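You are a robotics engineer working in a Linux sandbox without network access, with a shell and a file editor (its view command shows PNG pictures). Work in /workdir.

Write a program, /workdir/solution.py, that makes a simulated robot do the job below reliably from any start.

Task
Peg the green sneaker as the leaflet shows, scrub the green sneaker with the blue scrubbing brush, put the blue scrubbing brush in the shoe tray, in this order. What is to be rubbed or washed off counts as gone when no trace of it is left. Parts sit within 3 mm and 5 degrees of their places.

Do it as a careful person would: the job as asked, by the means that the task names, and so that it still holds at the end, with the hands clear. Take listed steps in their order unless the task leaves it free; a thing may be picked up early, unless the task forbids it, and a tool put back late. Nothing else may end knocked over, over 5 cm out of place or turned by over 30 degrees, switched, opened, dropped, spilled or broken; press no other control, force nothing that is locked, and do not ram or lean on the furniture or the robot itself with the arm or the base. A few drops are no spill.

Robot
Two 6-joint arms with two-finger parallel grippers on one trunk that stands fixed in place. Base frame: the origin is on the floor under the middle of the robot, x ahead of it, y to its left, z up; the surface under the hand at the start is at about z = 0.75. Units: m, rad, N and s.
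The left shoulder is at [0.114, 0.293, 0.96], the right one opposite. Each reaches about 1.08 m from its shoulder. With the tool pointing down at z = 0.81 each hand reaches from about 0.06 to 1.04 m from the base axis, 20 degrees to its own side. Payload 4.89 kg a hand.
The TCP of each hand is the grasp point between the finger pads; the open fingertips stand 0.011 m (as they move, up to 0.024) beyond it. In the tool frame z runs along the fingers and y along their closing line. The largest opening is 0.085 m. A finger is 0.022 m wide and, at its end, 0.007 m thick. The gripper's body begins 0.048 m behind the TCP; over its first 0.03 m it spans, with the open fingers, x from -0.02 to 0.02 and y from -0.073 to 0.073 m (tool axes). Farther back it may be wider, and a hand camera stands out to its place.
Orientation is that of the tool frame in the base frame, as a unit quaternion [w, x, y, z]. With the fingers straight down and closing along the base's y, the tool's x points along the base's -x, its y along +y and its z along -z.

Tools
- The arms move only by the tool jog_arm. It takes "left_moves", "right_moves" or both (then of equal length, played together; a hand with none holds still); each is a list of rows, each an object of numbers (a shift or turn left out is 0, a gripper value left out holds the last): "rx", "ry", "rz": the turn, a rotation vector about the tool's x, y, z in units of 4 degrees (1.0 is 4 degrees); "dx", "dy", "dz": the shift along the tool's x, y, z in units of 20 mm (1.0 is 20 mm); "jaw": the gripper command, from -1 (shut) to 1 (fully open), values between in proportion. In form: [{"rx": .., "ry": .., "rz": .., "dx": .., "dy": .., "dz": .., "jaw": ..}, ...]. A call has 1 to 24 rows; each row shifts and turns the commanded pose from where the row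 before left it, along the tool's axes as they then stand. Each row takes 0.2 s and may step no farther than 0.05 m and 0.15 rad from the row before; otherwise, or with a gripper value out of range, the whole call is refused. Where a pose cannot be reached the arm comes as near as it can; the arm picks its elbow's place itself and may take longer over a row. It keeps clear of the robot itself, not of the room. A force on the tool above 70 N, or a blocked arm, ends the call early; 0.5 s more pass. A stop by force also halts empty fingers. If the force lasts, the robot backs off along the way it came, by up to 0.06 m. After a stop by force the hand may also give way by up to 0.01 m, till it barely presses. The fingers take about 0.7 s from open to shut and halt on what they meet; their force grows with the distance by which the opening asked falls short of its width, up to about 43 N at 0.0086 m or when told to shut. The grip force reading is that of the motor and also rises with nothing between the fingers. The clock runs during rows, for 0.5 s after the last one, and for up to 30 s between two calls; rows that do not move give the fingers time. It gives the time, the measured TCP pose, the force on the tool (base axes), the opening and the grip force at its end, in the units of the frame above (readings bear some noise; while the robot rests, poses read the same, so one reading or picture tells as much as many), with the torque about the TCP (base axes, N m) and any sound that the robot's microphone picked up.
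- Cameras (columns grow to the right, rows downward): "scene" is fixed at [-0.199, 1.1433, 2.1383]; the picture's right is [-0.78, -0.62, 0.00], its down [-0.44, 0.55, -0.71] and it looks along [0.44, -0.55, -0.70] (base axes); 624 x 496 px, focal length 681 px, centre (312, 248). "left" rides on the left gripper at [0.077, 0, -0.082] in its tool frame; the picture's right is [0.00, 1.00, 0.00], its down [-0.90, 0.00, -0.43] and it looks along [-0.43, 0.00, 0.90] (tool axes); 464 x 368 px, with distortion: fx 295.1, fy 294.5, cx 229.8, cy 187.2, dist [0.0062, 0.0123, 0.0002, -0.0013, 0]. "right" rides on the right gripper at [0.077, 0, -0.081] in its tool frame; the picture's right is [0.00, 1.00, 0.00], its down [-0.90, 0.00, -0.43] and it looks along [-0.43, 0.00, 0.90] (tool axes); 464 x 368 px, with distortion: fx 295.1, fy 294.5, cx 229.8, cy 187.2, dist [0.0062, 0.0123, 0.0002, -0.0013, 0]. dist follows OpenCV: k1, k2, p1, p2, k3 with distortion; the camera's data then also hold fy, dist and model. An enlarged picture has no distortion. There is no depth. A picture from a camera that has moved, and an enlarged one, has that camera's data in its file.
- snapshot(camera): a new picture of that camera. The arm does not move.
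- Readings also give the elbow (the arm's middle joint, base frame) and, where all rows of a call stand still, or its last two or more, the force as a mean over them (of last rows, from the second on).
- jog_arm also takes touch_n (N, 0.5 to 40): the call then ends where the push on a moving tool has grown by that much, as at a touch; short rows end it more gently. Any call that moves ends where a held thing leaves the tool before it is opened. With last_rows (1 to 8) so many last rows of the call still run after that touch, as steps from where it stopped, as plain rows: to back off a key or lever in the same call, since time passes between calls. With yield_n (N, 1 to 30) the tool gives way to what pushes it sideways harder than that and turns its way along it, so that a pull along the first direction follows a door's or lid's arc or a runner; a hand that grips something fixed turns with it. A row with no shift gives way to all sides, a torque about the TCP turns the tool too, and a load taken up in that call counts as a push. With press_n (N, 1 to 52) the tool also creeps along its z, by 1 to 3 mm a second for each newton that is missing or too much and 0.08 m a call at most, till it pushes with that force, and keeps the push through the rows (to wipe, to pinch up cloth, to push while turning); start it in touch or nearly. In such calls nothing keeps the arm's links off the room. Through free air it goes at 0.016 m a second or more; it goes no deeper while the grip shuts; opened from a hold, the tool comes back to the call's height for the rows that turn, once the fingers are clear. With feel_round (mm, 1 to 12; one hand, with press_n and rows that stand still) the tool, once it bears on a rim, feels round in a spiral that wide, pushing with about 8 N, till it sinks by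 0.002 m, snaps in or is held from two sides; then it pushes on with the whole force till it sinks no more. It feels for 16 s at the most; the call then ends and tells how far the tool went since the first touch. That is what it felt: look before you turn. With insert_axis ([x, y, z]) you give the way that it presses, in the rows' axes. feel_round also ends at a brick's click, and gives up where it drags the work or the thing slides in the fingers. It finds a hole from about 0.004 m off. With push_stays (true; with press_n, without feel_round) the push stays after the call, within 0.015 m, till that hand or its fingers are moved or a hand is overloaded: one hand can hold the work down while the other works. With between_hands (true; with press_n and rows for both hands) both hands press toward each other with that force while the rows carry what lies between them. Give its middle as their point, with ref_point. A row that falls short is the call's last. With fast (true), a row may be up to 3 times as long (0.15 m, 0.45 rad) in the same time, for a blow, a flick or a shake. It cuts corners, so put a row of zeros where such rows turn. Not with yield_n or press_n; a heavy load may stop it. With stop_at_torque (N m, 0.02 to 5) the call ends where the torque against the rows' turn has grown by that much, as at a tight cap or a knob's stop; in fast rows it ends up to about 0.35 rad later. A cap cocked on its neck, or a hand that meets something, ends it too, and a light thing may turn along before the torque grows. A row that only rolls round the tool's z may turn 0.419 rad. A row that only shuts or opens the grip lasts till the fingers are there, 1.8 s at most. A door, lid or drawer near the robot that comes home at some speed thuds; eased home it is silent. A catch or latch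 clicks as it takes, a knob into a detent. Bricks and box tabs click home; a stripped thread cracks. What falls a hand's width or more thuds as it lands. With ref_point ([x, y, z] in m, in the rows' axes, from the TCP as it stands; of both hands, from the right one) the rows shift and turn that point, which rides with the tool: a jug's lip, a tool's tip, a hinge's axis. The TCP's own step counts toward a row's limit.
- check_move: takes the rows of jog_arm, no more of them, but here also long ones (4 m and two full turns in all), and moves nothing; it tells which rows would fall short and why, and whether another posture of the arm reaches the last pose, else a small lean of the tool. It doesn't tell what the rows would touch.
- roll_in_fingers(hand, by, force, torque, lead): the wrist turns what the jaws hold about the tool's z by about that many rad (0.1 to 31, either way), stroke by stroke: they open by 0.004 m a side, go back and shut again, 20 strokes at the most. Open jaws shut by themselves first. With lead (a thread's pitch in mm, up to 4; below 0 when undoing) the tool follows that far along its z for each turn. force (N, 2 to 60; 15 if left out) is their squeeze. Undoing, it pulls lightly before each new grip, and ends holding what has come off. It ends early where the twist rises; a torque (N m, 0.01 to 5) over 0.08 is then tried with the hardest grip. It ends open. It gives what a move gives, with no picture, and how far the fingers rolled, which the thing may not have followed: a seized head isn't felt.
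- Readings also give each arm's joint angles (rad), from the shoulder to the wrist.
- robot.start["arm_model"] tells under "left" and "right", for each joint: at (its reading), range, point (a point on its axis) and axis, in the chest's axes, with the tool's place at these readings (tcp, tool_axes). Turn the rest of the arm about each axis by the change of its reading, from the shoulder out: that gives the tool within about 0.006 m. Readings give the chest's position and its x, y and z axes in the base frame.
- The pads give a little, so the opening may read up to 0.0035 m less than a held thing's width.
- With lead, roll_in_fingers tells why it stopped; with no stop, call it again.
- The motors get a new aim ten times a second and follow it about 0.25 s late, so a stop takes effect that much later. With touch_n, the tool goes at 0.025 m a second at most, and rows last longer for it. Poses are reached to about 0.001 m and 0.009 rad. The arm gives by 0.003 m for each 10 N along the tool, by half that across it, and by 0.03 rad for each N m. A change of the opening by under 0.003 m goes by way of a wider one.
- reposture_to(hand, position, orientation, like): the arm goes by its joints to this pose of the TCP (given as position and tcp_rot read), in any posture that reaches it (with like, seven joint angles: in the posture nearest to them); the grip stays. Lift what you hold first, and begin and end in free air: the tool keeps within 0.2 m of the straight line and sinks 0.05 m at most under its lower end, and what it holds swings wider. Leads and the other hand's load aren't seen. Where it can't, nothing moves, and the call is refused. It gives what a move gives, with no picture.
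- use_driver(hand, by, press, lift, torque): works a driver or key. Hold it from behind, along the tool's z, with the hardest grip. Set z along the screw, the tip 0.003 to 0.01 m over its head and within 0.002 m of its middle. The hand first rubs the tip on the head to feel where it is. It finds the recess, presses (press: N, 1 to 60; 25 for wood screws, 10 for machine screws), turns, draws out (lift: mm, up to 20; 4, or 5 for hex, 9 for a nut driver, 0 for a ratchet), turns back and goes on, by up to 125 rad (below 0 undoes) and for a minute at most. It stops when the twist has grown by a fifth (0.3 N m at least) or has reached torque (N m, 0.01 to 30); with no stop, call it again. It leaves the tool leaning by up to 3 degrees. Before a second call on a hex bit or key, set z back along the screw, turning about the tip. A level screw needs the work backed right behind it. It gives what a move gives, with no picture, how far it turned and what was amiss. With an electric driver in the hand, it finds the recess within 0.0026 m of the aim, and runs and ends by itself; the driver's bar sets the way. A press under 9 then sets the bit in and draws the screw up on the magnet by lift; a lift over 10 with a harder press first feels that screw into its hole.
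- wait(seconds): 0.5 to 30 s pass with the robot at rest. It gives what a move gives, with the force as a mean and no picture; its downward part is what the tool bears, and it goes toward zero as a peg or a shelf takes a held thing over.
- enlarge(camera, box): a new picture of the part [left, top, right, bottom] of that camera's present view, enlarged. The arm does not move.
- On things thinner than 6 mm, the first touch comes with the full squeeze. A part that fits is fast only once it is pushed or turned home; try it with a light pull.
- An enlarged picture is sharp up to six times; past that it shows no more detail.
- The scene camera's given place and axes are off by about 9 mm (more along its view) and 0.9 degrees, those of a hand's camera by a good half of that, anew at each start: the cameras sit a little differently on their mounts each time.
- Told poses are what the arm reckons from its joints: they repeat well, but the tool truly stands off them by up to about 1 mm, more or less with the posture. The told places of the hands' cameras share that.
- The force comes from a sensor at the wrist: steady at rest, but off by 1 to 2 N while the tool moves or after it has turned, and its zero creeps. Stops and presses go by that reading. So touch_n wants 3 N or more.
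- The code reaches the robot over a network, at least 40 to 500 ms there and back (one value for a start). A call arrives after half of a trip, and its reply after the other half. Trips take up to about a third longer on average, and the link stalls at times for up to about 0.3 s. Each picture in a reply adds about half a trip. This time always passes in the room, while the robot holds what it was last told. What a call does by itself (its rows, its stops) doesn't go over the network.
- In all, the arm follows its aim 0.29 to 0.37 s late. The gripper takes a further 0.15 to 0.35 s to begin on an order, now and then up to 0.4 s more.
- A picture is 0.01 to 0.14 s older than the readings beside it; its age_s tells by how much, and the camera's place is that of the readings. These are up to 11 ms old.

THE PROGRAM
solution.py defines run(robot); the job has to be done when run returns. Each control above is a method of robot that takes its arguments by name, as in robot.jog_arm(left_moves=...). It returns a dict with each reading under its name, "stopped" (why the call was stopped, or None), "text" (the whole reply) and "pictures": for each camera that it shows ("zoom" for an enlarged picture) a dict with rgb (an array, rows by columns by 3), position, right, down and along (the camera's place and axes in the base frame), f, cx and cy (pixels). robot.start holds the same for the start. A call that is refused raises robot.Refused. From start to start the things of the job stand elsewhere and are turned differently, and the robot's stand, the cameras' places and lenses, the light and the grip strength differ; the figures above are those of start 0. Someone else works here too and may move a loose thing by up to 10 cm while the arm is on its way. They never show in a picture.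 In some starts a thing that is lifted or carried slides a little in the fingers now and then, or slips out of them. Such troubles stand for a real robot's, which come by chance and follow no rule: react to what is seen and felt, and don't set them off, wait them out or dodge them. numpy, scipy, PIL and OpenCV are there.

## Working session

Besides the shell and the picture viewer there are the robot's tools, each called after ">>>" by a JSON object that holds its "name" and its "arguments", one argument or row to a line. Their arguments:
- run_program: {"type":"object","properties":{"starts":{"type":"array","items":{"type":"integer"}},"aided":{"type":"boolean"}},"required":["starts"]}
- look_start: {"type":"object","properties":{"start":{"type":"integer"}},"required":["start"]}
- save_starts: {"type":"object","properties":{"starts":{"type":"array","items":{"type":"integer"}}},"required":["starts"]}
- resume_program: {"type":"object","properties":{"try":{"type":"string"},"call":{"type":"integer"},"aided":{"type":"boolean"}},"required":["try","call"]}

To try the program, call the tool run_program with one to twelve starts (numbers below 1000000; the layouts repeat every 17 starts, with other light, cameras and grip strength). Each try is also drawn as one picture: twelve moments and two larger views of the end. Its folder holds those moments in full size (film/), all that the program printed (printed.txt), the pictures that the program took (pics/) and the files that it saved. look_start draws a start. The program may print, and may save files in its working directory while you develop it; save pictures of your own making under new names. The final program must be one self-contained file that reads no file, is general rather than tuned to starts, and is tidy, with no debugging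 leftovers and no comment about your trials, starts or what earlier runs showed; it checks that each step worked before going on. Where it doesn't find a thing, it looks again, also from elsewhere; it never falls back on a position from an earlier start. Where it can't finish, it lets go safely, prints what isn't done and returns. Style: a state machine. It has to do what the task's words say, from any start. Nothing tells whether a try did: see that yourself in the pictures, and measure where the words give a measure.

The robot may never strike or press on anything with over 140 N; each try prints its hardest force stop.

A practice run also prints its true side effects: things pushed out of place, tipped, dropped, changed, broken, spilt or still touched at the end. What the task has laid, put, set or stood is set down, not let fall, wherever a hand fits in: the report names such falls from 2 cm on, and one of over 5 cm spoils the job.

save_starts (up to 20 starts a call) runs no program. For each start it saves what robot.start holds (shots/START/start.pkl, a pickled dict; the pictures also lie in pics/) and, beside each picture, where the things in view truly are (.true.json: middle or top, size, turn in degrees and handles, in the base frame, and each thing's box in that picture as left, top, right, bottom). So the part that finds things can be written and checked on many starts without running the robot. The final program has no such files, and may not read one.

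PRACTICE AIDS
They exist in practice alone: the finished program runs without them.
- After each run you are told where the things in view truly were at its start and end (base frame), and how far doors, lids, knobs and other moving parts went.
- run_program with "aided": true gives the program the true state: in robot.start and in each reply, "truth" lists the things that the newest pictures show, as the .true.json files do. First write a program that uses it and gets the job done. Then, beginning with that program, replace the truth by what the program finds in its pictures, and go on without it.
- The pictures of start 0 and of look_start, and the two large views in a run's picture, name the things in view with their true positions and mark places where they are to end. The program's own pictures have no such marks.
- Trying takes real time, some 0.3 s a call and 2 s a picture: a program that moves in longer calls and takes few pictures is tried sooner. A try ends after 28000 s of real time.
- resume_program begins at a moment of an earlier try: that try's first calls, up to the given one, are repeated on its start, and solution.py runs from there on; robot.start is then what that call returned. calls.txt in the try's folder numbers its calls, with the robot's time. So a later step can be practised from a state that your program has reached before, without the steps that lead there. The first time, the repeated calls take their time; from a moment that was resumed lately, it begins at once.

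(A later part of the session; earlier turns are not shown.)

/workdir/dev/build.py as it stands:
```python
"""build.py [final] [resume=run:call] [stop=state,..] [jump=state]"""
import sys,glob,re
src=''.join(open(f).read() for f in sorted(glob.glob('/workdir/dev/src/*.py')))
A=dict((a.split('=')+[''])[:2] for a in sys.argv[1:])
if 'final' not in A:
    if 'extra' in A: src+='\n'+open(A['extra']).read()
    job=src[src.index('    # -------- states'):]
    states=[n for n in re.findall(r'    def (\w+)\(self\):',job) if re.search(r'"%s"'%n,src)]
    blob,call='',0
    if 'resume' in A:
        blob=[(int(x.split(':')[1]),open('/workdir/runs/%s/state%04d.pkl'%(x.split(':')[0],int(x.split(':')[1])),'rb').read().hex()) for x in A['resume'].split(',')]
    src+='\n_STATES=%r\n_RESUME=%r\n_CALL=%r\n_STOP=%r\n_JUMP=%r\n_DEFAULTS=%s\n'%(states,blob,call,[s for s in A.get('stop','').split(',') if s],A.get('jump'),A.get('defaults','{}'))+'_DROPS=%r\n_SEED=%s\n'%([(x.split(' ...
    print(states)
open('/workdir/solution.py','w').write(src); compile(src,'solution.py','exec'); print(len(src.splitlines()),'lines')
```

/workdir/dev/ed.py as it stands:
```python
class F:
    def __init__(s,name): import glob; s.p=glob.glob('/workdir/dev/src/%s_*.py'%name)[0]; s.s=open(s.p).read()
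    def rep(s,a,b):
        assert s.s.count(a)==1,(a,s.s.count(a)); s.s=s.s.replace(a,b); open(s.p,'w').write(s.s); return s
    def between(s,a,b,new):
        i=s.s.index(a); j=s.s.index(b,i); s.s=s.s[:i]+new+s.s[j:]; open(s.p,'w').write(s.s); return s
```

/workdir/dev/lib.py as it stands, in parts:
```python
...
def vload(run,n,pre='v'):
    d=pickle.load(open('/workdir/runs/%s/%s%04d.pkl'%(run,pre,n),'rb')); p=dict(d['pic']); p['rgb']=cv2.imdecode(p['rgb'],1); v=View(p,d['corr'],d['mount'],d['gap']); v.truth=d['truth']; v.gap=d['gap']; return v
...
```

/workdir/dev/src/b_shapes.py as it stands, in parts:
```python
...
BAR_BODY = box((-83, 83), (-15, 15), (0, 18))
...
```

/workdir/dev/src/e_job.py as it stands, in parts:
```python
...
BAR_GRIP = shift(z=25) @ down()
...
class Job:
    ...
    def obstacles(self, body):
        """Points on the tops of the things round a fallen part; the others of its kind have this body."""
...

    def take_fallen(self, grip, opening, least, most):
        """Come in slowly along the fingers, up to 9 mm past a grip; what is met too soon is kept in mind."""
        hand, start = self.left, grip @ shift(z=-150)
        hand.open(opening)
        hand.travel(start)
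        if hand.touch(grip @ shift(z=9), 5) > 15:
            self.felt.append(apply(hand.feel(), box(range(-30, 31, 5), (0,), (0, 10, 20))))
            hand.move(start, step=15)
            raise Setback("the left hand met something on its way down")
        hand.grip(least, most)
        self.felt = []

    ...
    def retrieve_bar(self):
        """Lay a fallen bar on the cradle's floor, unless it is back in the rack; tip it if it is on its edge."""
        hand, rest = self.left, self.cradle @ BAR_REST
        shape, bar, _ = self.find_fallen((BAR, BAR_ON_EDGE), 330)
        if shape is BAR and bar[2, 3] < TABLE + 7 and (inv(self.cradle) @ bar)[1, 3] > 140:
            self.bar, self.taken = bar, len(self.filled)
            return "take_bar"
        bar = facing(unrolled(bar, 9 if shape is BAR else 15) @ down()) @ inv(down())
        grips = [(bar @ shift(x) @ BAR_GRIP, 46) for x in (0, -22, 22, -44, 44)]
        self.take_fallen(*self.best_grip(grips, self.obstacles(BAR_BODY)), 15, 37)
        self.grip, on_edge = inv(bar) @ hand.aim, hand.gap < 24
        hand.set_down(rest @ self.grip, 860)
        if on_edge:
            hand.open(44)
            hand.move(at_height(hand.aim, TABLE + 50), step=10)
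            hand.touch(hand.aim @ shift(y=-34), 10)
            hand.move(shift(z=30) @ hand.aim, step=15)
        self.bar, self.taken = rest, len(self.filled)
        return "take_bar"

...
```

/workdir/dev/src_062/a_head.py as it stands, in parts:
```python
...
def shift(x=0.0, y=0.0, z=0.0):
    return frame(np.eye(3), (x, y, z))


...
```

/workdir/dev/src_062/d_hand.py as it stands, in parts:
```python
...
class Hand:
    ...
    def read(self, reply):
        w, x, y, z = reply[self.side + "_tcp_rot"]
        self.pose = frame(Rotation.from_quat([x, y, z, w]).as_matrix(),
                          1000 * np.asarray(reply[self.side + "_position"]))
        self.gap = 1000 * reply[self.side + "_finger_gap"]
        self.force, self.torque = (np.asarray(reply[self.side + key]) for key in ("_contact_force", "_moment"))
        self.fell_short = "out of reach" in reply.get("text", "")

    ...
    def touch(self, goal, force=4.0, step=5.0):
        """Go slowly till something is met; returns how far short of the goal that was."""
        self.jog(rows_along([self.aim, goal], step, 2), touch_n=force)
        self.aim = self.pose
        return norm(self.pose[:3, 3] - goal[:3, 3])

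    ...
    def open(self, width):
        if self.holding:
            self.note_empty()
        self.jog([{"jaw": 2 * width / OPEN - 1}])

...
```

```bash
cd /workdir/dev; W=165 ./lg 064_start307 40 64 | grep -v "fit PEG\|fit CRADLE\|detect\|ON_EDGE\|check" | cut -c1-165 | head -34; echo; W=165 ./lg 064_start317 40 56 | grep -v "fit PEG\|fit CRADLE\|detect\|check" | cut -c1-165 | head -24
```

```text
 40 64.5 jog l 9 [730.7 234.3 997.6] F [-0.1,0.6,-0.4] M [-0.11,-0.01,-0.03] gap 0.0 20.4 
 41 64.5 fit BAR (725.7 172.6 767.6 | yaw 117.4 tilt 15.7) q 0.80 d [ 0.6 0.6 0.5 -0.2 -1.2 0.6]
 41 64.5 fit BAR (725.7 172.6 767.6 | yaw 117.4 tilt 15.7) q 0.80 d [ 0.6 0.7 0.7 -0.2 -1.4 0.7]
 41 64.5 fit BAR (725.7 172.6 767.6 | yaw 117.4 tilt 15.7) q 0.80 d [ 0.6 0.8 0.9 -0.3 -1.6 0.8]
 41 64.5 fit BAR (647.2 165.0 751.7 | yaw 84.0 tilt 4.6) q 0.37 d [ 1.5 1. 1.2 0. -14. 1.4]
 43 67.2 jog l 1 0.08235294117647052 [730.6 234.3 997.4] F [0.5,0.4,-0.3] M [-0.06,0.08,-0.05] gap 0.046 0.0 
 44 69.3 jog l 6 [719.4 190.2 946.7] F [-0.5,0.1,-0.5] M [0.0,-0.07,0.0] gap 0.046 0.0 
 45 75.0 jog l 24 {'touch_n': 5} [711.5 205.1 828. ] F [0.5,0.2,0.5] M [-0.03,0.06,0.01] gap 0.046 0.1 
 46 77.5 jog l 8 {'touch_n': 5} [708.1 209.8 788.6] F [0.0,-0.3,-0.3] M [0.05,0.01,0.01] gap 0.046 0.1 
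 47 79.8 jog l 1 -1.0 [708.2 209.8 788.7] F [0.1,-0.7,-0.2] M [0.09,0.01,0.01] gap 0.0332 25.4 
 48 84.3 jog l 18 [564.1 160.8 799.1] F [-2.1,-1.2,-2.3] M [0.17,-0.26,-0.03] gap 0.0332 24.7 
 49 86.7 jog l 11 {'touch_n': 3.5} [564.5 160.9 777.1] F [0.9,-0.3,0.2] M [0.02,0.11,0.02] gap 0.0332 25.2 row 9 (left touch 
 50 88.2 jog l 1 0.11058823529411765 [564.5 160.9 777.1] F [0.7,-0.2,0.5] M [0.02,0.1,0.01] gap 0.0473 0.0 
 51 89.8 jog l 4 [564. 160.9 827. ] F [0.3,0.6,0.5] M [-0.09,0.03,0.0] gap 0.0473 0.0 
 51 89.8 STATE take_bar
 52 91.9 jog l 5 [628.2 162.3 982. ] F [-0.1,0.2,-0.2] M [-0.03,-0.02,0.0] gap 0.0473 0.1 
 53 91.9 fit BAR (608.0 161.2 754.9 | yaw -0.7 tilt 0.0) q 0.93 d [ 0.9 -1. 0.9 0. 0. -1.1]
 53 91.9 fit BAR (608.0 161.2 754.9 | yaw -0.7 tilt 0.0) q 0.93 d [-0.6 0.5 0.9 0. 0. -0.7]
 54 94.1 jog l 1 -0.05882352941176472 [628.1 162.3 981.9] F [0.1,0.2,0.0] M [-0.04,0.01,0.01] gap 0.0405 0.1 
 55 95.8 jog l 4 [607.5 160.5 855.3] F [0.6,-0.1,0.4] M [0.01,0.07,0.0] gap 0.0405 0.1 
 56 95.8 fit BAR (608.3 161.7 754.6 | yaw -0.7 tilt 0.1) q 0.90 d [ 0.2 0.5 -0.2 0. 0.1 -0. ]
 57 97.6 jog l 3 [608.1 161.2 819.2] F [0.1,0.2,0.2] M [-0.04,0.0,0.01] gap 0.0405 0.0 
 58 100.3 jog l 9 {'touch_n': 5} [608.1 161.5 778.7] F [0.0,0.3,0.4] M [-0.04,0.0,0.01] gap 0.04 0.1 
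 59 101.8 jog l 1 -1.0 [608.1 161.5 778.8] F [1.3,-0.2,0.1] M [-0.01,0.06,0.01] gap 0.0299 24.9 
 60 103.2 jog l 3 [608.3 161.3 798.3] F [0.0,0.1,-1.7] M [-0.02,0.0,-0.02] gap 0.0299 25.2 
 60 103.2 STATE set_bar
 61 105.2 jog l 5 [601.4 66.1 821.7] F [0.8,0.3,-1.4] M [-0.05,0.14,-0.01] gap 0.0299 24.8 
 62 105.2 in_hand BAR (601.5 66.7 797.5 | yaw 0.5 tilt 0.1) q 0.81 of 6 slid [0.1 0.7 0.8 0.1 0.1 0.4]
 63 107.2 jog l 3 [597.2 65.3 799.7] F [0.1,0.6,0.2] M [-0.07,0.01,0.0] gap 0.0255 2.0 
 64 108.3 jog l 6 {'touch_n': 5} [597.5 65.1 797.4] F [-0.3,-0.4,0.0] M [0.06,-0.02,-0.01] gap 0.0 18.8 row 3 (left hand): the held thing left the tool {'stopped in 
 64 108.3 SETBACK the left hand lost what it held

 40 60.6 jog l 9 [ 687.8 162.4 1003.7] F [-0.5,0.6,0.0] M [-0.1,-0.08,-0.01] gap 0.0 28.8 
 41 60.6 fit BAR (682.5 101.3 773.4 | yaw 127.7 tilt 30.1) q 0.88 d [-0.4 -0.5 0.7 -1.1 1.4 0.3]
 41 60.6 fit BAR (682.5 101.3 773.4 | yaw 127.7 tilt 30.1) q 0.88 d [-0.3 -0.4 0.5 -1.1 1.1 0.3]
 41 60.6 fit BAR (682.5 101.3 773.4 | yaw 127.7 tilt 30.1) q 0.88 d [-0.3 -0.4 0.6 -1.1 1.3 0.3]
 41 60.6 fit BAR_ON_EDGE (675.6 83.8 800.9 | yaw 129.4 tilt 14.7) q 0.34 d [-2.5 -1.2 -1.8 3.5 2.7 -1. ]
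 41 60.6 fit BAR_ON_EDGE (684.8 75.9 780.8 | yaw 127.7 tilt 26.6) q 0.46 d [-11.7 -6.9 -16.5 10.2 2.1 -1.4]
 41 60.6 fit BAR_ON_EDGE (708.0 167.5 765.0 | yaw 90.2 tilt 52.8) q 0.48 d [-13.1 -13.7 -24.2 32. 16.4 -21.7]
 41 60.6 fit BAR_ON_EDGE (708.6 158.9 765.4 | yaw 90.2 tilt 48.5) q 0.47 d [-21.1 -8.5 -12.9 22.2 15.8 -21.4]
 41 60.6 fit BAR_ON_EDGE (682.5 72.8 776.7 | yaw 127.7 tilt 60.3) q 0.48 d [ 2. 10.6 6. 31.7 3.8 -5.9]
 43 63.0 jog l 1 0.08235294117647052 [ 688. 162.5 1003.7] F [-0.7,0.5,0.4] M [-0.07,-0.11,0.01] gap 0.0461 0.0 
 44 65.2 jog l 7 [663.6 118.2 945.4] F [-0.5,1.0,0.5] M [-0.13,-0.01,-0.01] gap 0.0461 0.0 
 45 70.8 jog l 24 {'touch_n': 5} [674.8 104.6 826.4] F [-0.2,0.2,0.1] M [-0.04,-0.01,0.01] gap 0.0461 0.0 
 46 73.3 jog l 8 {'touch_n': 5} [678.1 100.3 794. ] F [-0.6,-1.4,0.9] M [0.17,0.05,0.0] gap 0.0461 0.0 row 8 (left touch 
 47 74.7 jog l 1 -1.0 [678.1 100.4 794.7] F [2.0,-3.1,1.9] M [0.19,0.13,-0.02] gap 0.0349 36.0 
 48 78.5 jog l 16 [598.5 120. 845.6] F [-0.3,-1.1,-1.0] M [0.14,0.05,-0.02] gap 0.0 26.1 row 16 (left hand): the held thing left the tool {'stopped in row 16 (left h
 48 78.5 SETBACK the left hand lost what it held
 49 79.5 jog r 1 [ 430.4 -560.4 1080. ] F [-0.3,0.2,0.0] M [-0.01,-0.04,0.0] gap 0.0853 0.0 
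 50 80.5 jog l 1 [598.6 120.2 845.5] F [-0.5,-0.7,-0.8] M [0.09,0.0,-0.02] gap 0.0 26.3 
 51 82.0 jog l 3 [598.7 120.1 885.5] F [-0.8,0.2,-1.3] M [-0.05,-0.04,-0.02] gap 0.0 26.0 
 52 83.6 jog l 4 [ 605.5 75. 1007.1] F [-0.1,-0.5,-1.7] M [0.05,0.09,-0.02] gap 0.0 25.9 
 53 83.6 fit BAR (586.2 174.4 753.8 | yaw -3.0 tilt 0.1) q 0.12 d [-1.2 -0.3 -0.2 -0. 0. -3. ]
 53 83.6 fit BAR (587.0 23.2 753.6 | yaw -3.5 tilt 0.1) q 0.29 d [-0.4 -0.6 -0.2 -0. 0. -3.5]
 53 83.6 STATE retrieve_bar
 54 85.3 jog l 2 [ 620. 119.6 1007.2] F [-0.6,-0.5,-1.3] M [0.05,0.0,-0.01] gap 0.0 26.5 
```

```bash
cd /workdir/dev; ./py <<'E'
exec(open('/workdir/dev/ed.py').read())
f=F('e')
f.rep("(inv(self.cradle) @ bar)[1, 3] > 140:","(inv(self.cradle) @ bar)[1, 3] > 149:")
f.rep("""        grips = [(bar @ shift(x) @ BAR_GRIP, 46) for x in (0, -22, 22, -44, 44)]
""","""        grips = [(bar @ shift(x) @ BAR_GRIP, opening)
                 for opening in (46, 40, 35) for x in (0, -22, 22, -44, 44, -58, 58)]
""")
E
grep -n STATE /workdir/runs/064_start150/log.txt | head -8; python build.py resume=064_start150:35
```

```text
1:   0    0.0 STATE survey
21:  17   26.2 STATE check_bars
29:  19   28.3 STATE take_bar
48:  28   45.1 STATE set_bar
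56:  33   52.2 STATE check_bars
64:  35   55.1 STATE retrieve_bar
92:  52   86.7 STATE check_bars
100:  54   89.7 STATE retrieve_bar
['survey', 'check_bars', 'take_bar', 'set_bar', 'retrieve_bar', 'check_sneaker', 'retrieve_sneaker', 'take_sneaker', 'lay_sneaker', 'check_pegs', 'take_peg', 'set_peg', 'retrieve_peg', 'stand_peg', 'take_brush', 'hand_over', 'retrieve_brush', 'scrub', 'inspect', 'stow', 'check_tray']
1498 lines
```

>>> {"name": "resume_program", "arguments": {
  "try": "064_start150",
  "call": 35
}}

```text
start 150: the program ran to its end; ended at 381 s after 189 calls; force stops 0; side effects: none; picture: runs/065_start150/film.png
truly, at the start (base frame, m): scrubbing cradle middle [0.592, 0.016, 0.779], turned -90.0 degrees; rest bar middle [0.754, 0.12, 0.763], turned -1.0 degrees; rest bar middle [0.808, 0.12, 0.763], turned -1.0 degrees; holding peg middle [0.86, 0.184, 0.802], turned -91.0 degrees; holding peg middle [0.86, 0.119, 0.802], turned -91.0 degrees; holding peg middle [0.859, 0.054, 0.802], turned -91.0 degrees; green sneaker middle [0.655, 0.354, 0.804], turned -2.0 degrees; blue scrubbing brush middle [0.589, -0.503, 0.765], turned -111.0 degrees; worn stud middle [0.593, 0.713, 0.91], turned -90.0 degrees; worn stud middle [0.643, 0.713, 0.91], turned -90.0 degrees; worn stud middle [0.592, 0.769, 0.91], turned -90.0 degrees; worn stud middle [0.648, 0.769, 0.91], turned -90.0 degrees; new stud middle [0.578, 0.523, 0.776], turned -90.0 degrees; new stud middle [0.578, 0.577, 0.776], turned -90.0 degrees; new stud middle [0.632, 0.523, 0.776], turned -90.0 degrees; new stud middle [0.632, 0.577, 0.776], turned -90.0 degrees
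truly, at the end (base frame, m): scrubbing cradle middle [0.592, 0.016, 0.779], turned -90.0 degrees; rest bar middle [0.732, 0.099, 0.763], turned 6.0 degrees; rest bar middle [0.808, 0.12, 0.763], turned -1.0 degrees; holding peg middle [0.86, 0.184, 0.802], turned -91.0 degrees; holding peg middle [0.86, 0.119, 0.802], turned -91.0 degrees; holding peg middle [0.859, 0.054, 0.802], turned -91.0 degrees; green sneaker middle [0.655, 0.354, 0.804], turned -2.0 degrees; blue scrubbing brush middle [0.589, -0.503, 0.765], turned -111.0 degrees; worn stud middle [0.593, 0.713, 0.91], turned -90.0 degrees; new stud middle [0.578, 0.577, 0.776], turned -90.0 degrees; stud block middle [0.605, 0.55, 0.759], turned -90.0 degrees; rugby boot middle [0.62, 0.792, 0.859], turned -90.0 degrees; shoe tray middle [0.655, 0.354, 0.756], turned -92.0 degrees; iron boot jack middle [0.62, 0.81, 0.82], turned -90.0 degrees
truly, parts that move: soap pump slides from 0 (shut) to 10 (open) mm: -0 at the start, -0 to -0 on the way, -0 at the end; white cleaner spray button slides from 0 (shut) to 4 (open) mm: -0 at the start, -0 to -0 on the way, -0 at the end
Setback in retrieve_bar: the left hand met something on its way down
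Setback in retrieve_bar: the left hand met something on its way down
Setback in retrieve_bar: the left hand met something on its way down
Setback in retrieve_bar: the left hand met something on its way down
Setback in retrieve_bar: the left hand met something on its way down
Setback in retrieve_bar: the left hand met something on its way down
Setback in retrieve_bar: the left hand met something on its way down
Setback in retrieve_bar: the left hand met something on its way down
Setback in retrieve_bar: the left hand met something on its way down
Setback in retrieve_bar: the left hand met something on its way down
Not done: pegging the sneaker; scrubbing the sneaker; putting the brush in the tray
```

```bash
cd /workdir/dev; W=165 ./lg 065_start150 35 100 | grep -v "fit PEG\|fit CRADLE\|detect\|ON_EDGE\|jog r\|askew" | grep "touch\|press\|check\|fit BAR (7\|jog l 1 [-0]" | cut -c1-165 | head -44; ./py <<'E'
import re
ns=[int(l.split()[0]) for l in open('/workdir/runs/065_start150/log.txt') if 'snapshot' in l][:3]
ims=[cv2.resize(vload('065_start150',n).rgb[...,::-1],None,fx=1.3,fy=1.3) for n in ns[1:]]
cv2.imwrite('/tmp/m.png',np.hstack(ims))
E
```

```text
 41 63.6 fit BAR (732.5 98.8 754.7 | yaw 96.5 tilt 2.5) q 0.72 d [ 2.2 -2.9 -3. -7. -7.3 1.6]
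 41 63.6 fit BAR (732.5 98.8 754.7 | yaw 96.5 tilt 2.5) q 0.72 d [ 1.1 -1.6 -0.1 -5.8 -4.3 0.8]
 43 66.4 jog l 1 -0.05882352941176472 [735.7 158.7 988.1] F [-0.2,-0.3,-0.5] M [0.03,-0.04,0.0] gap 0.04 0.0 
 45 73.7 jog l 24 {'touch_n': 5} [738.7 41. 808.8] F [0.0,-0.7,0.1] M [0.1,0.0,0.0] gap 0.04 0.0 
 46 75.7 jog l 8 {'touch_n': 5} [738.6 41.2 788.6] F [0.2,-0.3,1.0] M [0.03,0.01,0.01] gap 0.04 0.2 row 6 (left touch 
 47 77.5 jog l 5 {'press_n': 8} [738.8 41.2 788.5] F [-0.8,0.9,7.5] M [0.04,0.25,0.0] gap 0.0404 1.1 
 52 84.9 STATE check_bars
 60 96.8 fit BAR (722.3 95.3 766.4 | yaw 91.4 tilt 21.0) q 0.45 d [-0.5 4.4 1.9 4.2 3. -3.7]
 60 96.8 fit BAR (732.0 98.7 753.6 | yaw 96.5 tilt 0.9) q 0.76 d [ -0.2 -7.3 3.9 -27.6 3.4 -1.5]
 60 96.8 fit BAR (732.0 98.7 753.6 | yaw 96.5 tilt 0.9) q 0.76 d [ -0.3 -7.1 4. -27.3 3.5 -1.5]
 62 98.8 jog l 1 -0.05882352941176472 [732. 157.5 993.5] F [0.7,-1.1,0.3] M [0.18,0.08,-0.03] gap 0.04 0.1 
 64 106.2 jog l 24 {'touch_n': 5} [738.5 41.7 809.9] F [-0.4,-0.3,0.4] M [0.04,-0.07,0.01] gap 0.04 0.2 
 65 108.2 jog l 8 {'touch_n': 5} [738.5 40.9 788.9] F [-0.1,-0.2,1.2] M [0.03,0.05,0.02] gap 0.04 0.0 row 6 (left touch 
 66 110.0 jog l 5 {'press_n': 8} [738.8 40.8 788.8] F [-0.4,0.7,8.3] M [0.04,0.37,-0.03] gap 0.0404 1.6 
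 71 117.4 STATE check_bars
 79 129.1 fit BAR (733.3 98.4 753.6 | yaw 96.4 tilt 4.7) q 0.80 d [ -0.4 -3.7 3.2 -16.4 1.4 -0.1]
 79 129.1 fit BAR (733.2 98.4 753.7 | yaw 96.4 tilt 4.5) q 0.80 d [ -0.7 -3.7 3.7 -17.3 4.8 -1.2]
 79 129.1 fit BAR (733.3 98.4 753.7 | yaw 96.4 tilt 4.9) q 0.80 d [ 3.1 -6.3 -5.8 -13. -10. 3. ]
 81 131.3 jog l 1 -0.17647058823529416 [734.5 160.6 982.1] F [0.6,-0.7,-0.3] M [0.07,0.08,-0.03] gap 0.0348 0.1 
 83 138.6 jog l 24 {'touch_n': 5} [730.3 120.9 808.4] F [0.3,-0.2,0.2] M [0.01,0.04,0.01] gap 0.0348 0.0 
 84 140.3 jog l 8 {'touch_n': 5} [730.7 121.1 795.4] F [0.5,0.5,1.2] M [-0.06,0.11,-0.03] gap 0.0348 0.0 row 5 (left touch 
 85 142.1 jog l 5 {'press_n': 8} [730.8 121.1 795.3] F [-0.1,0.8,6.6] M [0.01,0.16,-0.03] gap 0.0352 0.6 
 90 149.4 STATE check_bars
 98 161.3 fit BAR (732.7 98.6 753.9 | yaw 96.4 tilt 3.3) q 0.79 d [ -0.2 -6.3 5.3 -28.2 0.6 -0. ]
 98 161.3 fit BAR (732.8 98.6 753.9 | yaw 96.4 tilt 3.4) q 0.79 d [ -0.1 -6.5 4.9 -27.7 -0.3 0.4]
 100 163.3 jog l 1 -0.17647058823529416 [730.5 159. 982.4] F [0.0,-0.4,-0.1] M [0.04,-0.02,-0.01] gap 0.0348 0.0 
```

View /tmp/m.png

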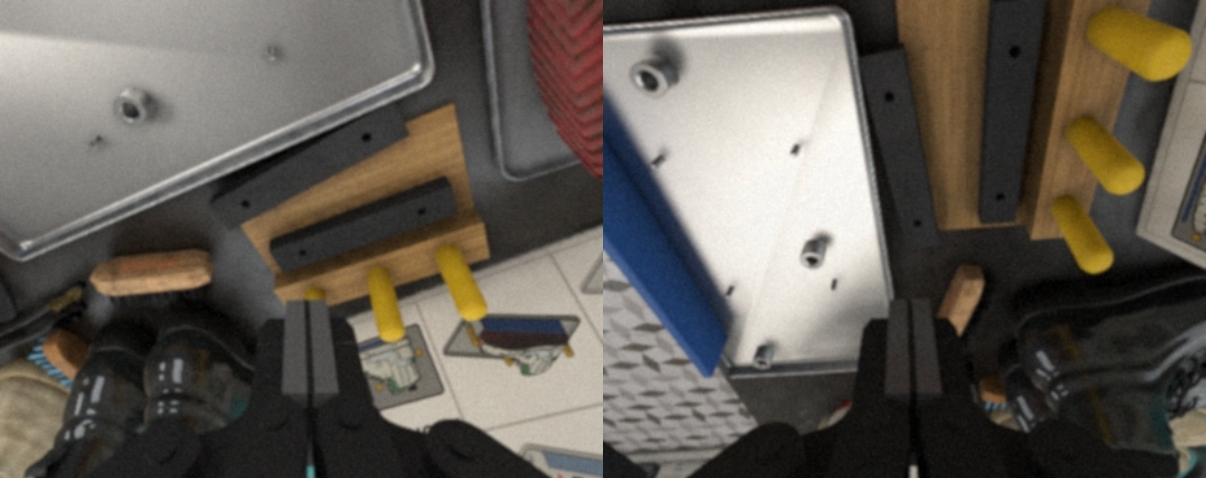

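```bash
cd /workdir/dev; ./py <<'E'
exec(open('/workdir/dev/ed.py').read())
f=F('e')
f.rep("def take_fallen(self, grip, opening, least, most):","def take_fallen(self, grip, opening, least, most, short=6.0):")
f.rep("if hand.touch(grip @ shift(z=9), 5) > 15:","if hand.touch(grip @ shift(z=9), 5) > 9 + short:")
f.rep("self.obstacles(BAR_BODY)), 15, 37)","self.obstacles(BAR_BODY)), 15, 37, short=11)")
E
python build.py resume=064_start150:35 >/dev/null
```

```text
(no output)
```

>>> {"name": "resume_program", "arguments": {
  "try": "064_start150",
  "call": 35
}}

```text
start 150: the program ran to its end; ended at 855 s after 426 calls; force stops 0; side effects: none; picture: runs/066_start150/film.png
truly, at the start (base frame, m): scrubbing cradle middle [0.592, 0.016, 0.779], turned -90.0 degrees; rest bar middle [0.754, 0.12, 0.763], turned -1.0 degrees; rest bar middle [0.808, 0.12, 0.763], turned -1.0 degrees; holding peg middle [0.86, 0.184, 0.802], turned -91.0 degrees; holding peg middle [0.86, 0.119, 0.802], turned -91.0 degrees; holding peg middle [0.859, 0.054, 0.802], turned -91.0 degrees; green sneaker middle [0.655, 0.354, 0.804], turned -2.0 degrees; blue scrubbing brush middle [0.589, -0.503, 0.765], turned -111.0 degrees; worn stud middle [0.593, 0.713, 0.91], turned -90.0 degrees; worn stud middle [0.643, 0.713, 0.91], turned -90.0 degrees; worn stud middle [0.592, 0.769, 0.91], turned -90.0 degrees; worn stud middle [0.648, 0.769, 0.91], turned -90.0 degrees; new stud middle [0.578, 0.523, 0.776], turned -90.0 degrees; new stud middle [0.578, 0.577, 0.776], turned -90.0 degrees; new stud middle [0.632, 0.523, 0.776], turned -90.0 degrees; new stud middle [0.632, 0.577, 0.776], turned -90.0 degrees
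truly, at the end (base frame, m): scrubbing cradle middle [0.592, 0.016, 0.779], turned -90.0 degrees; rest bar middle [0.592, -0.035, 0.763], turned 90.0 degrees; rest bar middle [0.593, 0.115, 0.763], turned 90.0 degrees; holding peg middle [0.637, 0.012, 0.801], turned 52.0 degrees; holding peg middle [0.536, -0.148, 0.8], turned -101.0 degrees; holding peg middle [0.57, 0.179, 0.8], turned -168.0 degrees; green sneaker middle [0.589, 0.017, 0.822], turned -91.0 degrees; blue scrubbing brush middle [0.647, 0.337, 0.767], turned -178.0 degrees; shoe tray top [0.651, 0.339, 0.754], turned -88.0 degrees; worn stud middle [0.593, 0.713, 0.91], turned -90.0 degrees; new stud middle [0.578, 0.523, 0.776], turned -90.0 degrees; new stud middle [0.578, 0.577, 0.776], turned -90.0 degrees; new stud middle [0.632, 0.523, 0.776], turned -90.0 degrees; stud block middle [0.605, 0.55, 0.759], turned -90.0 degrees; rugby boot middle [0.62, 0.792, 0.859], turned -90.0 degrees; shoe tray middle [0.651, 0.339, 0.756], turned -88.0 degrees
truly, parts that move: soap pump slides from 0 (shut) to 10 (open) mm: -0 at the start, -0 to -0 on the way, -0 at the end; white cleaner spray button slides from 0 (shut) to 4 (open) mm: -0 at the start, -0 to -0 on the way, -0 at the end
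Setback in set_bar: the left hand lost what it held
Setback in set_peg: the left hand lost what it held
Setback in retrieve_peg: the left hand met something on its way down
The job is done.
```

```bash
cd /workdir/dev; python mg.py 66 | cut -c1-110; grep "STATE\|SETBACK\|SUDS" /workdir/runs/066_start150/log.txt | awk '{printf "%s %s %s; ",$1,$3=="STATE"?"":$3,$4}'; echo; grep "fit TRAY" /workdir/runs/066_start150/log.txt | awk '{print $1,$5,$6,$10,$14}' | uniq | head -20; grep SUDS /workdir/runs/066_start150/log.txt | cut -c1-200
```

```text
('retrieve_bar', 'fit', 'BAR', 'det') 1 pct 0/5/25/50: [0.75 0.75 0.75 0.75] [(0.75, '066150', 41)]
('retrieve_bar', 'fit', 'BAR_ON_EDGE', 'det') 1 pct 0/5/25/50: [0.65 0.65 0.65 0.65] [(0.65, '066150', 41)]
('take_bar', 'fit', 'BAR', 'det') 1 pct 0/5/25/50: [0.91 0.91 0.91 0.91] [(0.91, '066150', 53)]
('take_bar', 'fit', 'BAR', 'one') 1 pct 0/5/25/50: [0.93 0.93 0.93 0.93] [(0.93, '066150', 56)]
('set_bar', 'in_hand', 'BAR', 'one') 1 pct 0/5/25/50: [0.76 0.76 0.76 0.76] [(0.76, '066150', 62)]
35  retrieve_bar; 51  take_bar; 60  set_bar; 63 SETBACK the; 66  check_bars; 68  retrieve_bar; 84  take_bar; 93  set_bar; 101  check_bars; 103  take_bar; 115  take_bar; 124  set_bar; 132  check_bars; 134  check_sneaker; 136  take_sneaker; 142  lay_sneaker; 156  check_sneaker; 158  take_sneaker; 164  lay_sneaker; 170  check_sneaker; 172  check_pegs; 174  take_peg; 186  set_peg; 198  check_pegs; 200  take_peg; 212  set_peg; 213 SETBACK the; 216  check_pegs; 218  retrieve_peg; 234 SETBACK the; 237  check_pegs; 239  retrieve_peg; 261  retrieve_peg; 269  stand_peg; 287  check_sneaker; 289  check_pegs; 291  take_peg; 303  set_peg; 314  check_pegs; 316  take_peg; 328  set_peg; 340  check_pegs; 342  take_brush; 352  hand_over; 365  scrub; 433  inspect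; 445 SUDS {'forefoot':; 445  stow; 453  check_tray; 455  check_sneaker; 457  check_pegs; 
220 (651.6 338.5 1.8 0.89
220 (696.7 340.0 1.8 0.67
220 (609.8 337.2 1.8 0.65
241 (651.8 338.0 1.8 0.87
241 (684.1 339.1 1.8 0.71
263 (651.5 338.1 1.8 0.93
263 (705.8 339.8 1.8 0.52
344 (651.5 337.9 1.8 0.87
344 (683.0 339.0 1.8 0.72
344 (610.7 336.6 1.8 0.65
447 (650.9 338.3 1.8 0.73
447 (654.9 338.5 1.9 0.73
447 (619.1 337.3 1.9 0.67
447 (695.2 339.8 1.8 0.59
447 (731.5 340.9 1.8 0.55
455 (651.3 338.3 1.8 0.93
455 (698.3 339.8 1.8 0.55
455 (602.3 336.7 -178.1 0.65
 445  824.7      SUDS {'forefoot': 0.65, 'side': 0.366, 'heel': 0.503, 'groove': 0.592, 'collar': 0.415} (589.3 16.2 771.9 | yaw -91.1 tilt 0.1) in cradle [-1.  -2.6 21.4 -0.5  0.2 -0.8]
```

```bash
cd /workdir/dev; python build.py final; python chk.py | grep -v "unused local"; cp /workdir/solution.py good_067.py; rm -rf src_067; cp -r src src_067; W=150 ./lg 066_start150 136 158 | grep -v "detect" | cut -c1-150 | head -32
```

```text
1380 lines
unused globals ['dot_probes', 'run']
unused attrs ['blueness', 'dot_probes', 'errors', 'grip_for', 'layer', 'likeliest', 'misses', 'moved']
long []
 136 230.9 fit SNEAKER (655.5 353.7 754.3 | yaw -2.3 tilt 0.1) q 0.88 d [-3.5 2.7 0.3 -0.1 0.1 -2.3]
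 136 230.9 STATE take_sneaker
 137 233.7 jog l 1 1.0 [ 673.4 419. 1058.6] F [-0.5,0.1,-0.6] M [-0.03,-0.06,0.0] gap 0.0853 0.0 
 138 235.7 jog l 5 [725.5 306.1 929.4] F [-0.2,-0.2,-0.8] M [0.0,-0.04,0.0] gap 0.0853 0.1 
 139 235.7 fit SNEAKER (654.6 353.8 754.4 | yaw -2.3 tilt 0.1) q 0.86 d [-0.8 0.1 0. -0. -0. -0.1]
 140 237.6 jog l 3 [724.6 306.4 879.4] F [-0.1,-0.3,-0.3] M [0.04,-0.01,0.0] gap 0.0853 0.1 
 141 241.0 jog l 13 {'touch_n': 5} [724.5 307.1 819.7] F [-0.9,-0.4,0.2] M [0.05,-0.13,-0.02] gap 0.0853 0.0 
 142 243.0 jog l 1 -1.0 [726.2 307.9 823.8] F [0.2,-0.6,7.0] M [0.2,0.1,0.0] gap 0.0708 35.6 
 142 243.0 STATE lay_sneaker
 143 244.4 jog l 3 [724.9 302.7 837.8] F [-1.0,-0.3,-4.3] M [-0.03,-0.45,-0.04] gap 0.0704 35.2 
 144 244.4 in_hand SNEAKER (655.9 353.3 765.9 | yaw -2.0 tilt 0.4) q 0.82 of 1 slid [-0.2 -0.2 -0.4 0.2 -0.1 0.2]
 145 246.5 jog l 4 [725.5 303.6 906.2] F [-0.3,-0.1,-4.1] M [-0.05,-0.39,-0.01] gap 0.0704 34.6 
 146 246.5 in_hand SNEAKER (655.3 353.9 835.1 | yaw -2.0 tilt 0.6) q 0.84 of 1 slid [-0.2 -0.1 -0. -0. 0.2 -0. ]
 147 251.3 jog l 18 [554.7 94.8 910.5] F [-0.1,-1.6,-6.7] M [0.48,-0.21,0.2] gap 0.0688 35.6 
 148 251.3 in_hand SNEAKER (601.9 122.7 814.7 | yaw -91.6 tilt 29.0) q 0.73 of 7 slid [ 42.7 -1.4 -24.2 -2. -28.6 -1.9]
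 149 254.0 jog l 7 [551.9 -56.2 901.1] F [-0.8,-1.1,-8.5] M [0.04,-0.13,-0.04] gap 0.0684 35.8 
 150 254.0 in_hand SNEAKER (601.3 3.1 823.1 | yaw -91.8 tilt 9.6) q 0.72 of 7 slid [11.5 0.9 -8.9 -0.6 -9.2 -1.2]
 151 256.4 jog l 5 [544. -57.1 859.2] F [-0.9,-1.4,-8.0] M [0.17,-0.15,-0.03] gap 0.0684 36.0 
 152 256.4 in_hand SNEAKER (591.7 13.7 790.1 | yaw -89.9 tilt 2.7) q 0.75 of 7 slid [ 1.8 -1.3 -3. -0.4 -2.6 0.3]
 153 258.3 jog l 2 [541.2 -58.7 848.3] F [-1.0,-1.4,-8.1] M [0.11,-0.13,-0.05] gap 0.0684 35.8 
 154 260.0 jog l 4 {'touch_n': 7} [541.4 -58.8 836.5] F [0.6,-0.6,-2.4] M [-0.31,0.12,0.04] gap 0.0684 35.6 row 4 (left touch 
 155 261.5 jog l 1 1.0 [541.4 -58.6 837. ] F [-0.3,0.2,0.7] M [-0.07,0.0,-0.01] gap 0.0853 0.1 
 156 263.3 jog l 5 [540.6 -58. 896.4] F [0.1,-0.1,-0.4] M [0.04,0.0,0.01] gap 0.0853 0.0 
 156 263.3 STATE check_sneaker
 157 267.1 jog l 15 [ 609.5 15.1 1057.7] F [0.7,1.4,3.8] M [-0.19,0.07,-0.01] gap 0.0848 0.1 
 158 267.1 fit SNEAKER (593.5 20.5 772.3 | yaw -93.2 tilt 0.0) q 0.87 d [-5.3 4.2 0.3 -0. -0. -3. ]
 158 267.1 fit SNEAKER (593.5 20.5 772.3 | yaw -93.2 tilt 0.0) q 0.87 d [-2.3 1.1 0.3 -0. -0. -0.2]
 158 267.1 fit CRADLE (591.9 15.5 750.9 | yaw -90.3 tilt 0.2) q 0.64 d [-0.3 -0.3 0.9 0.2 0. -0. ]
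 158 267.1 fit CRADLE (591.9 15.5 750.9 | yaw -90.3 tilt 0.2) q 0.64 d [-0.3 -4.3 0.9 0.2 0. -0.3]
 158 267.1 STATE take_sneaker
```

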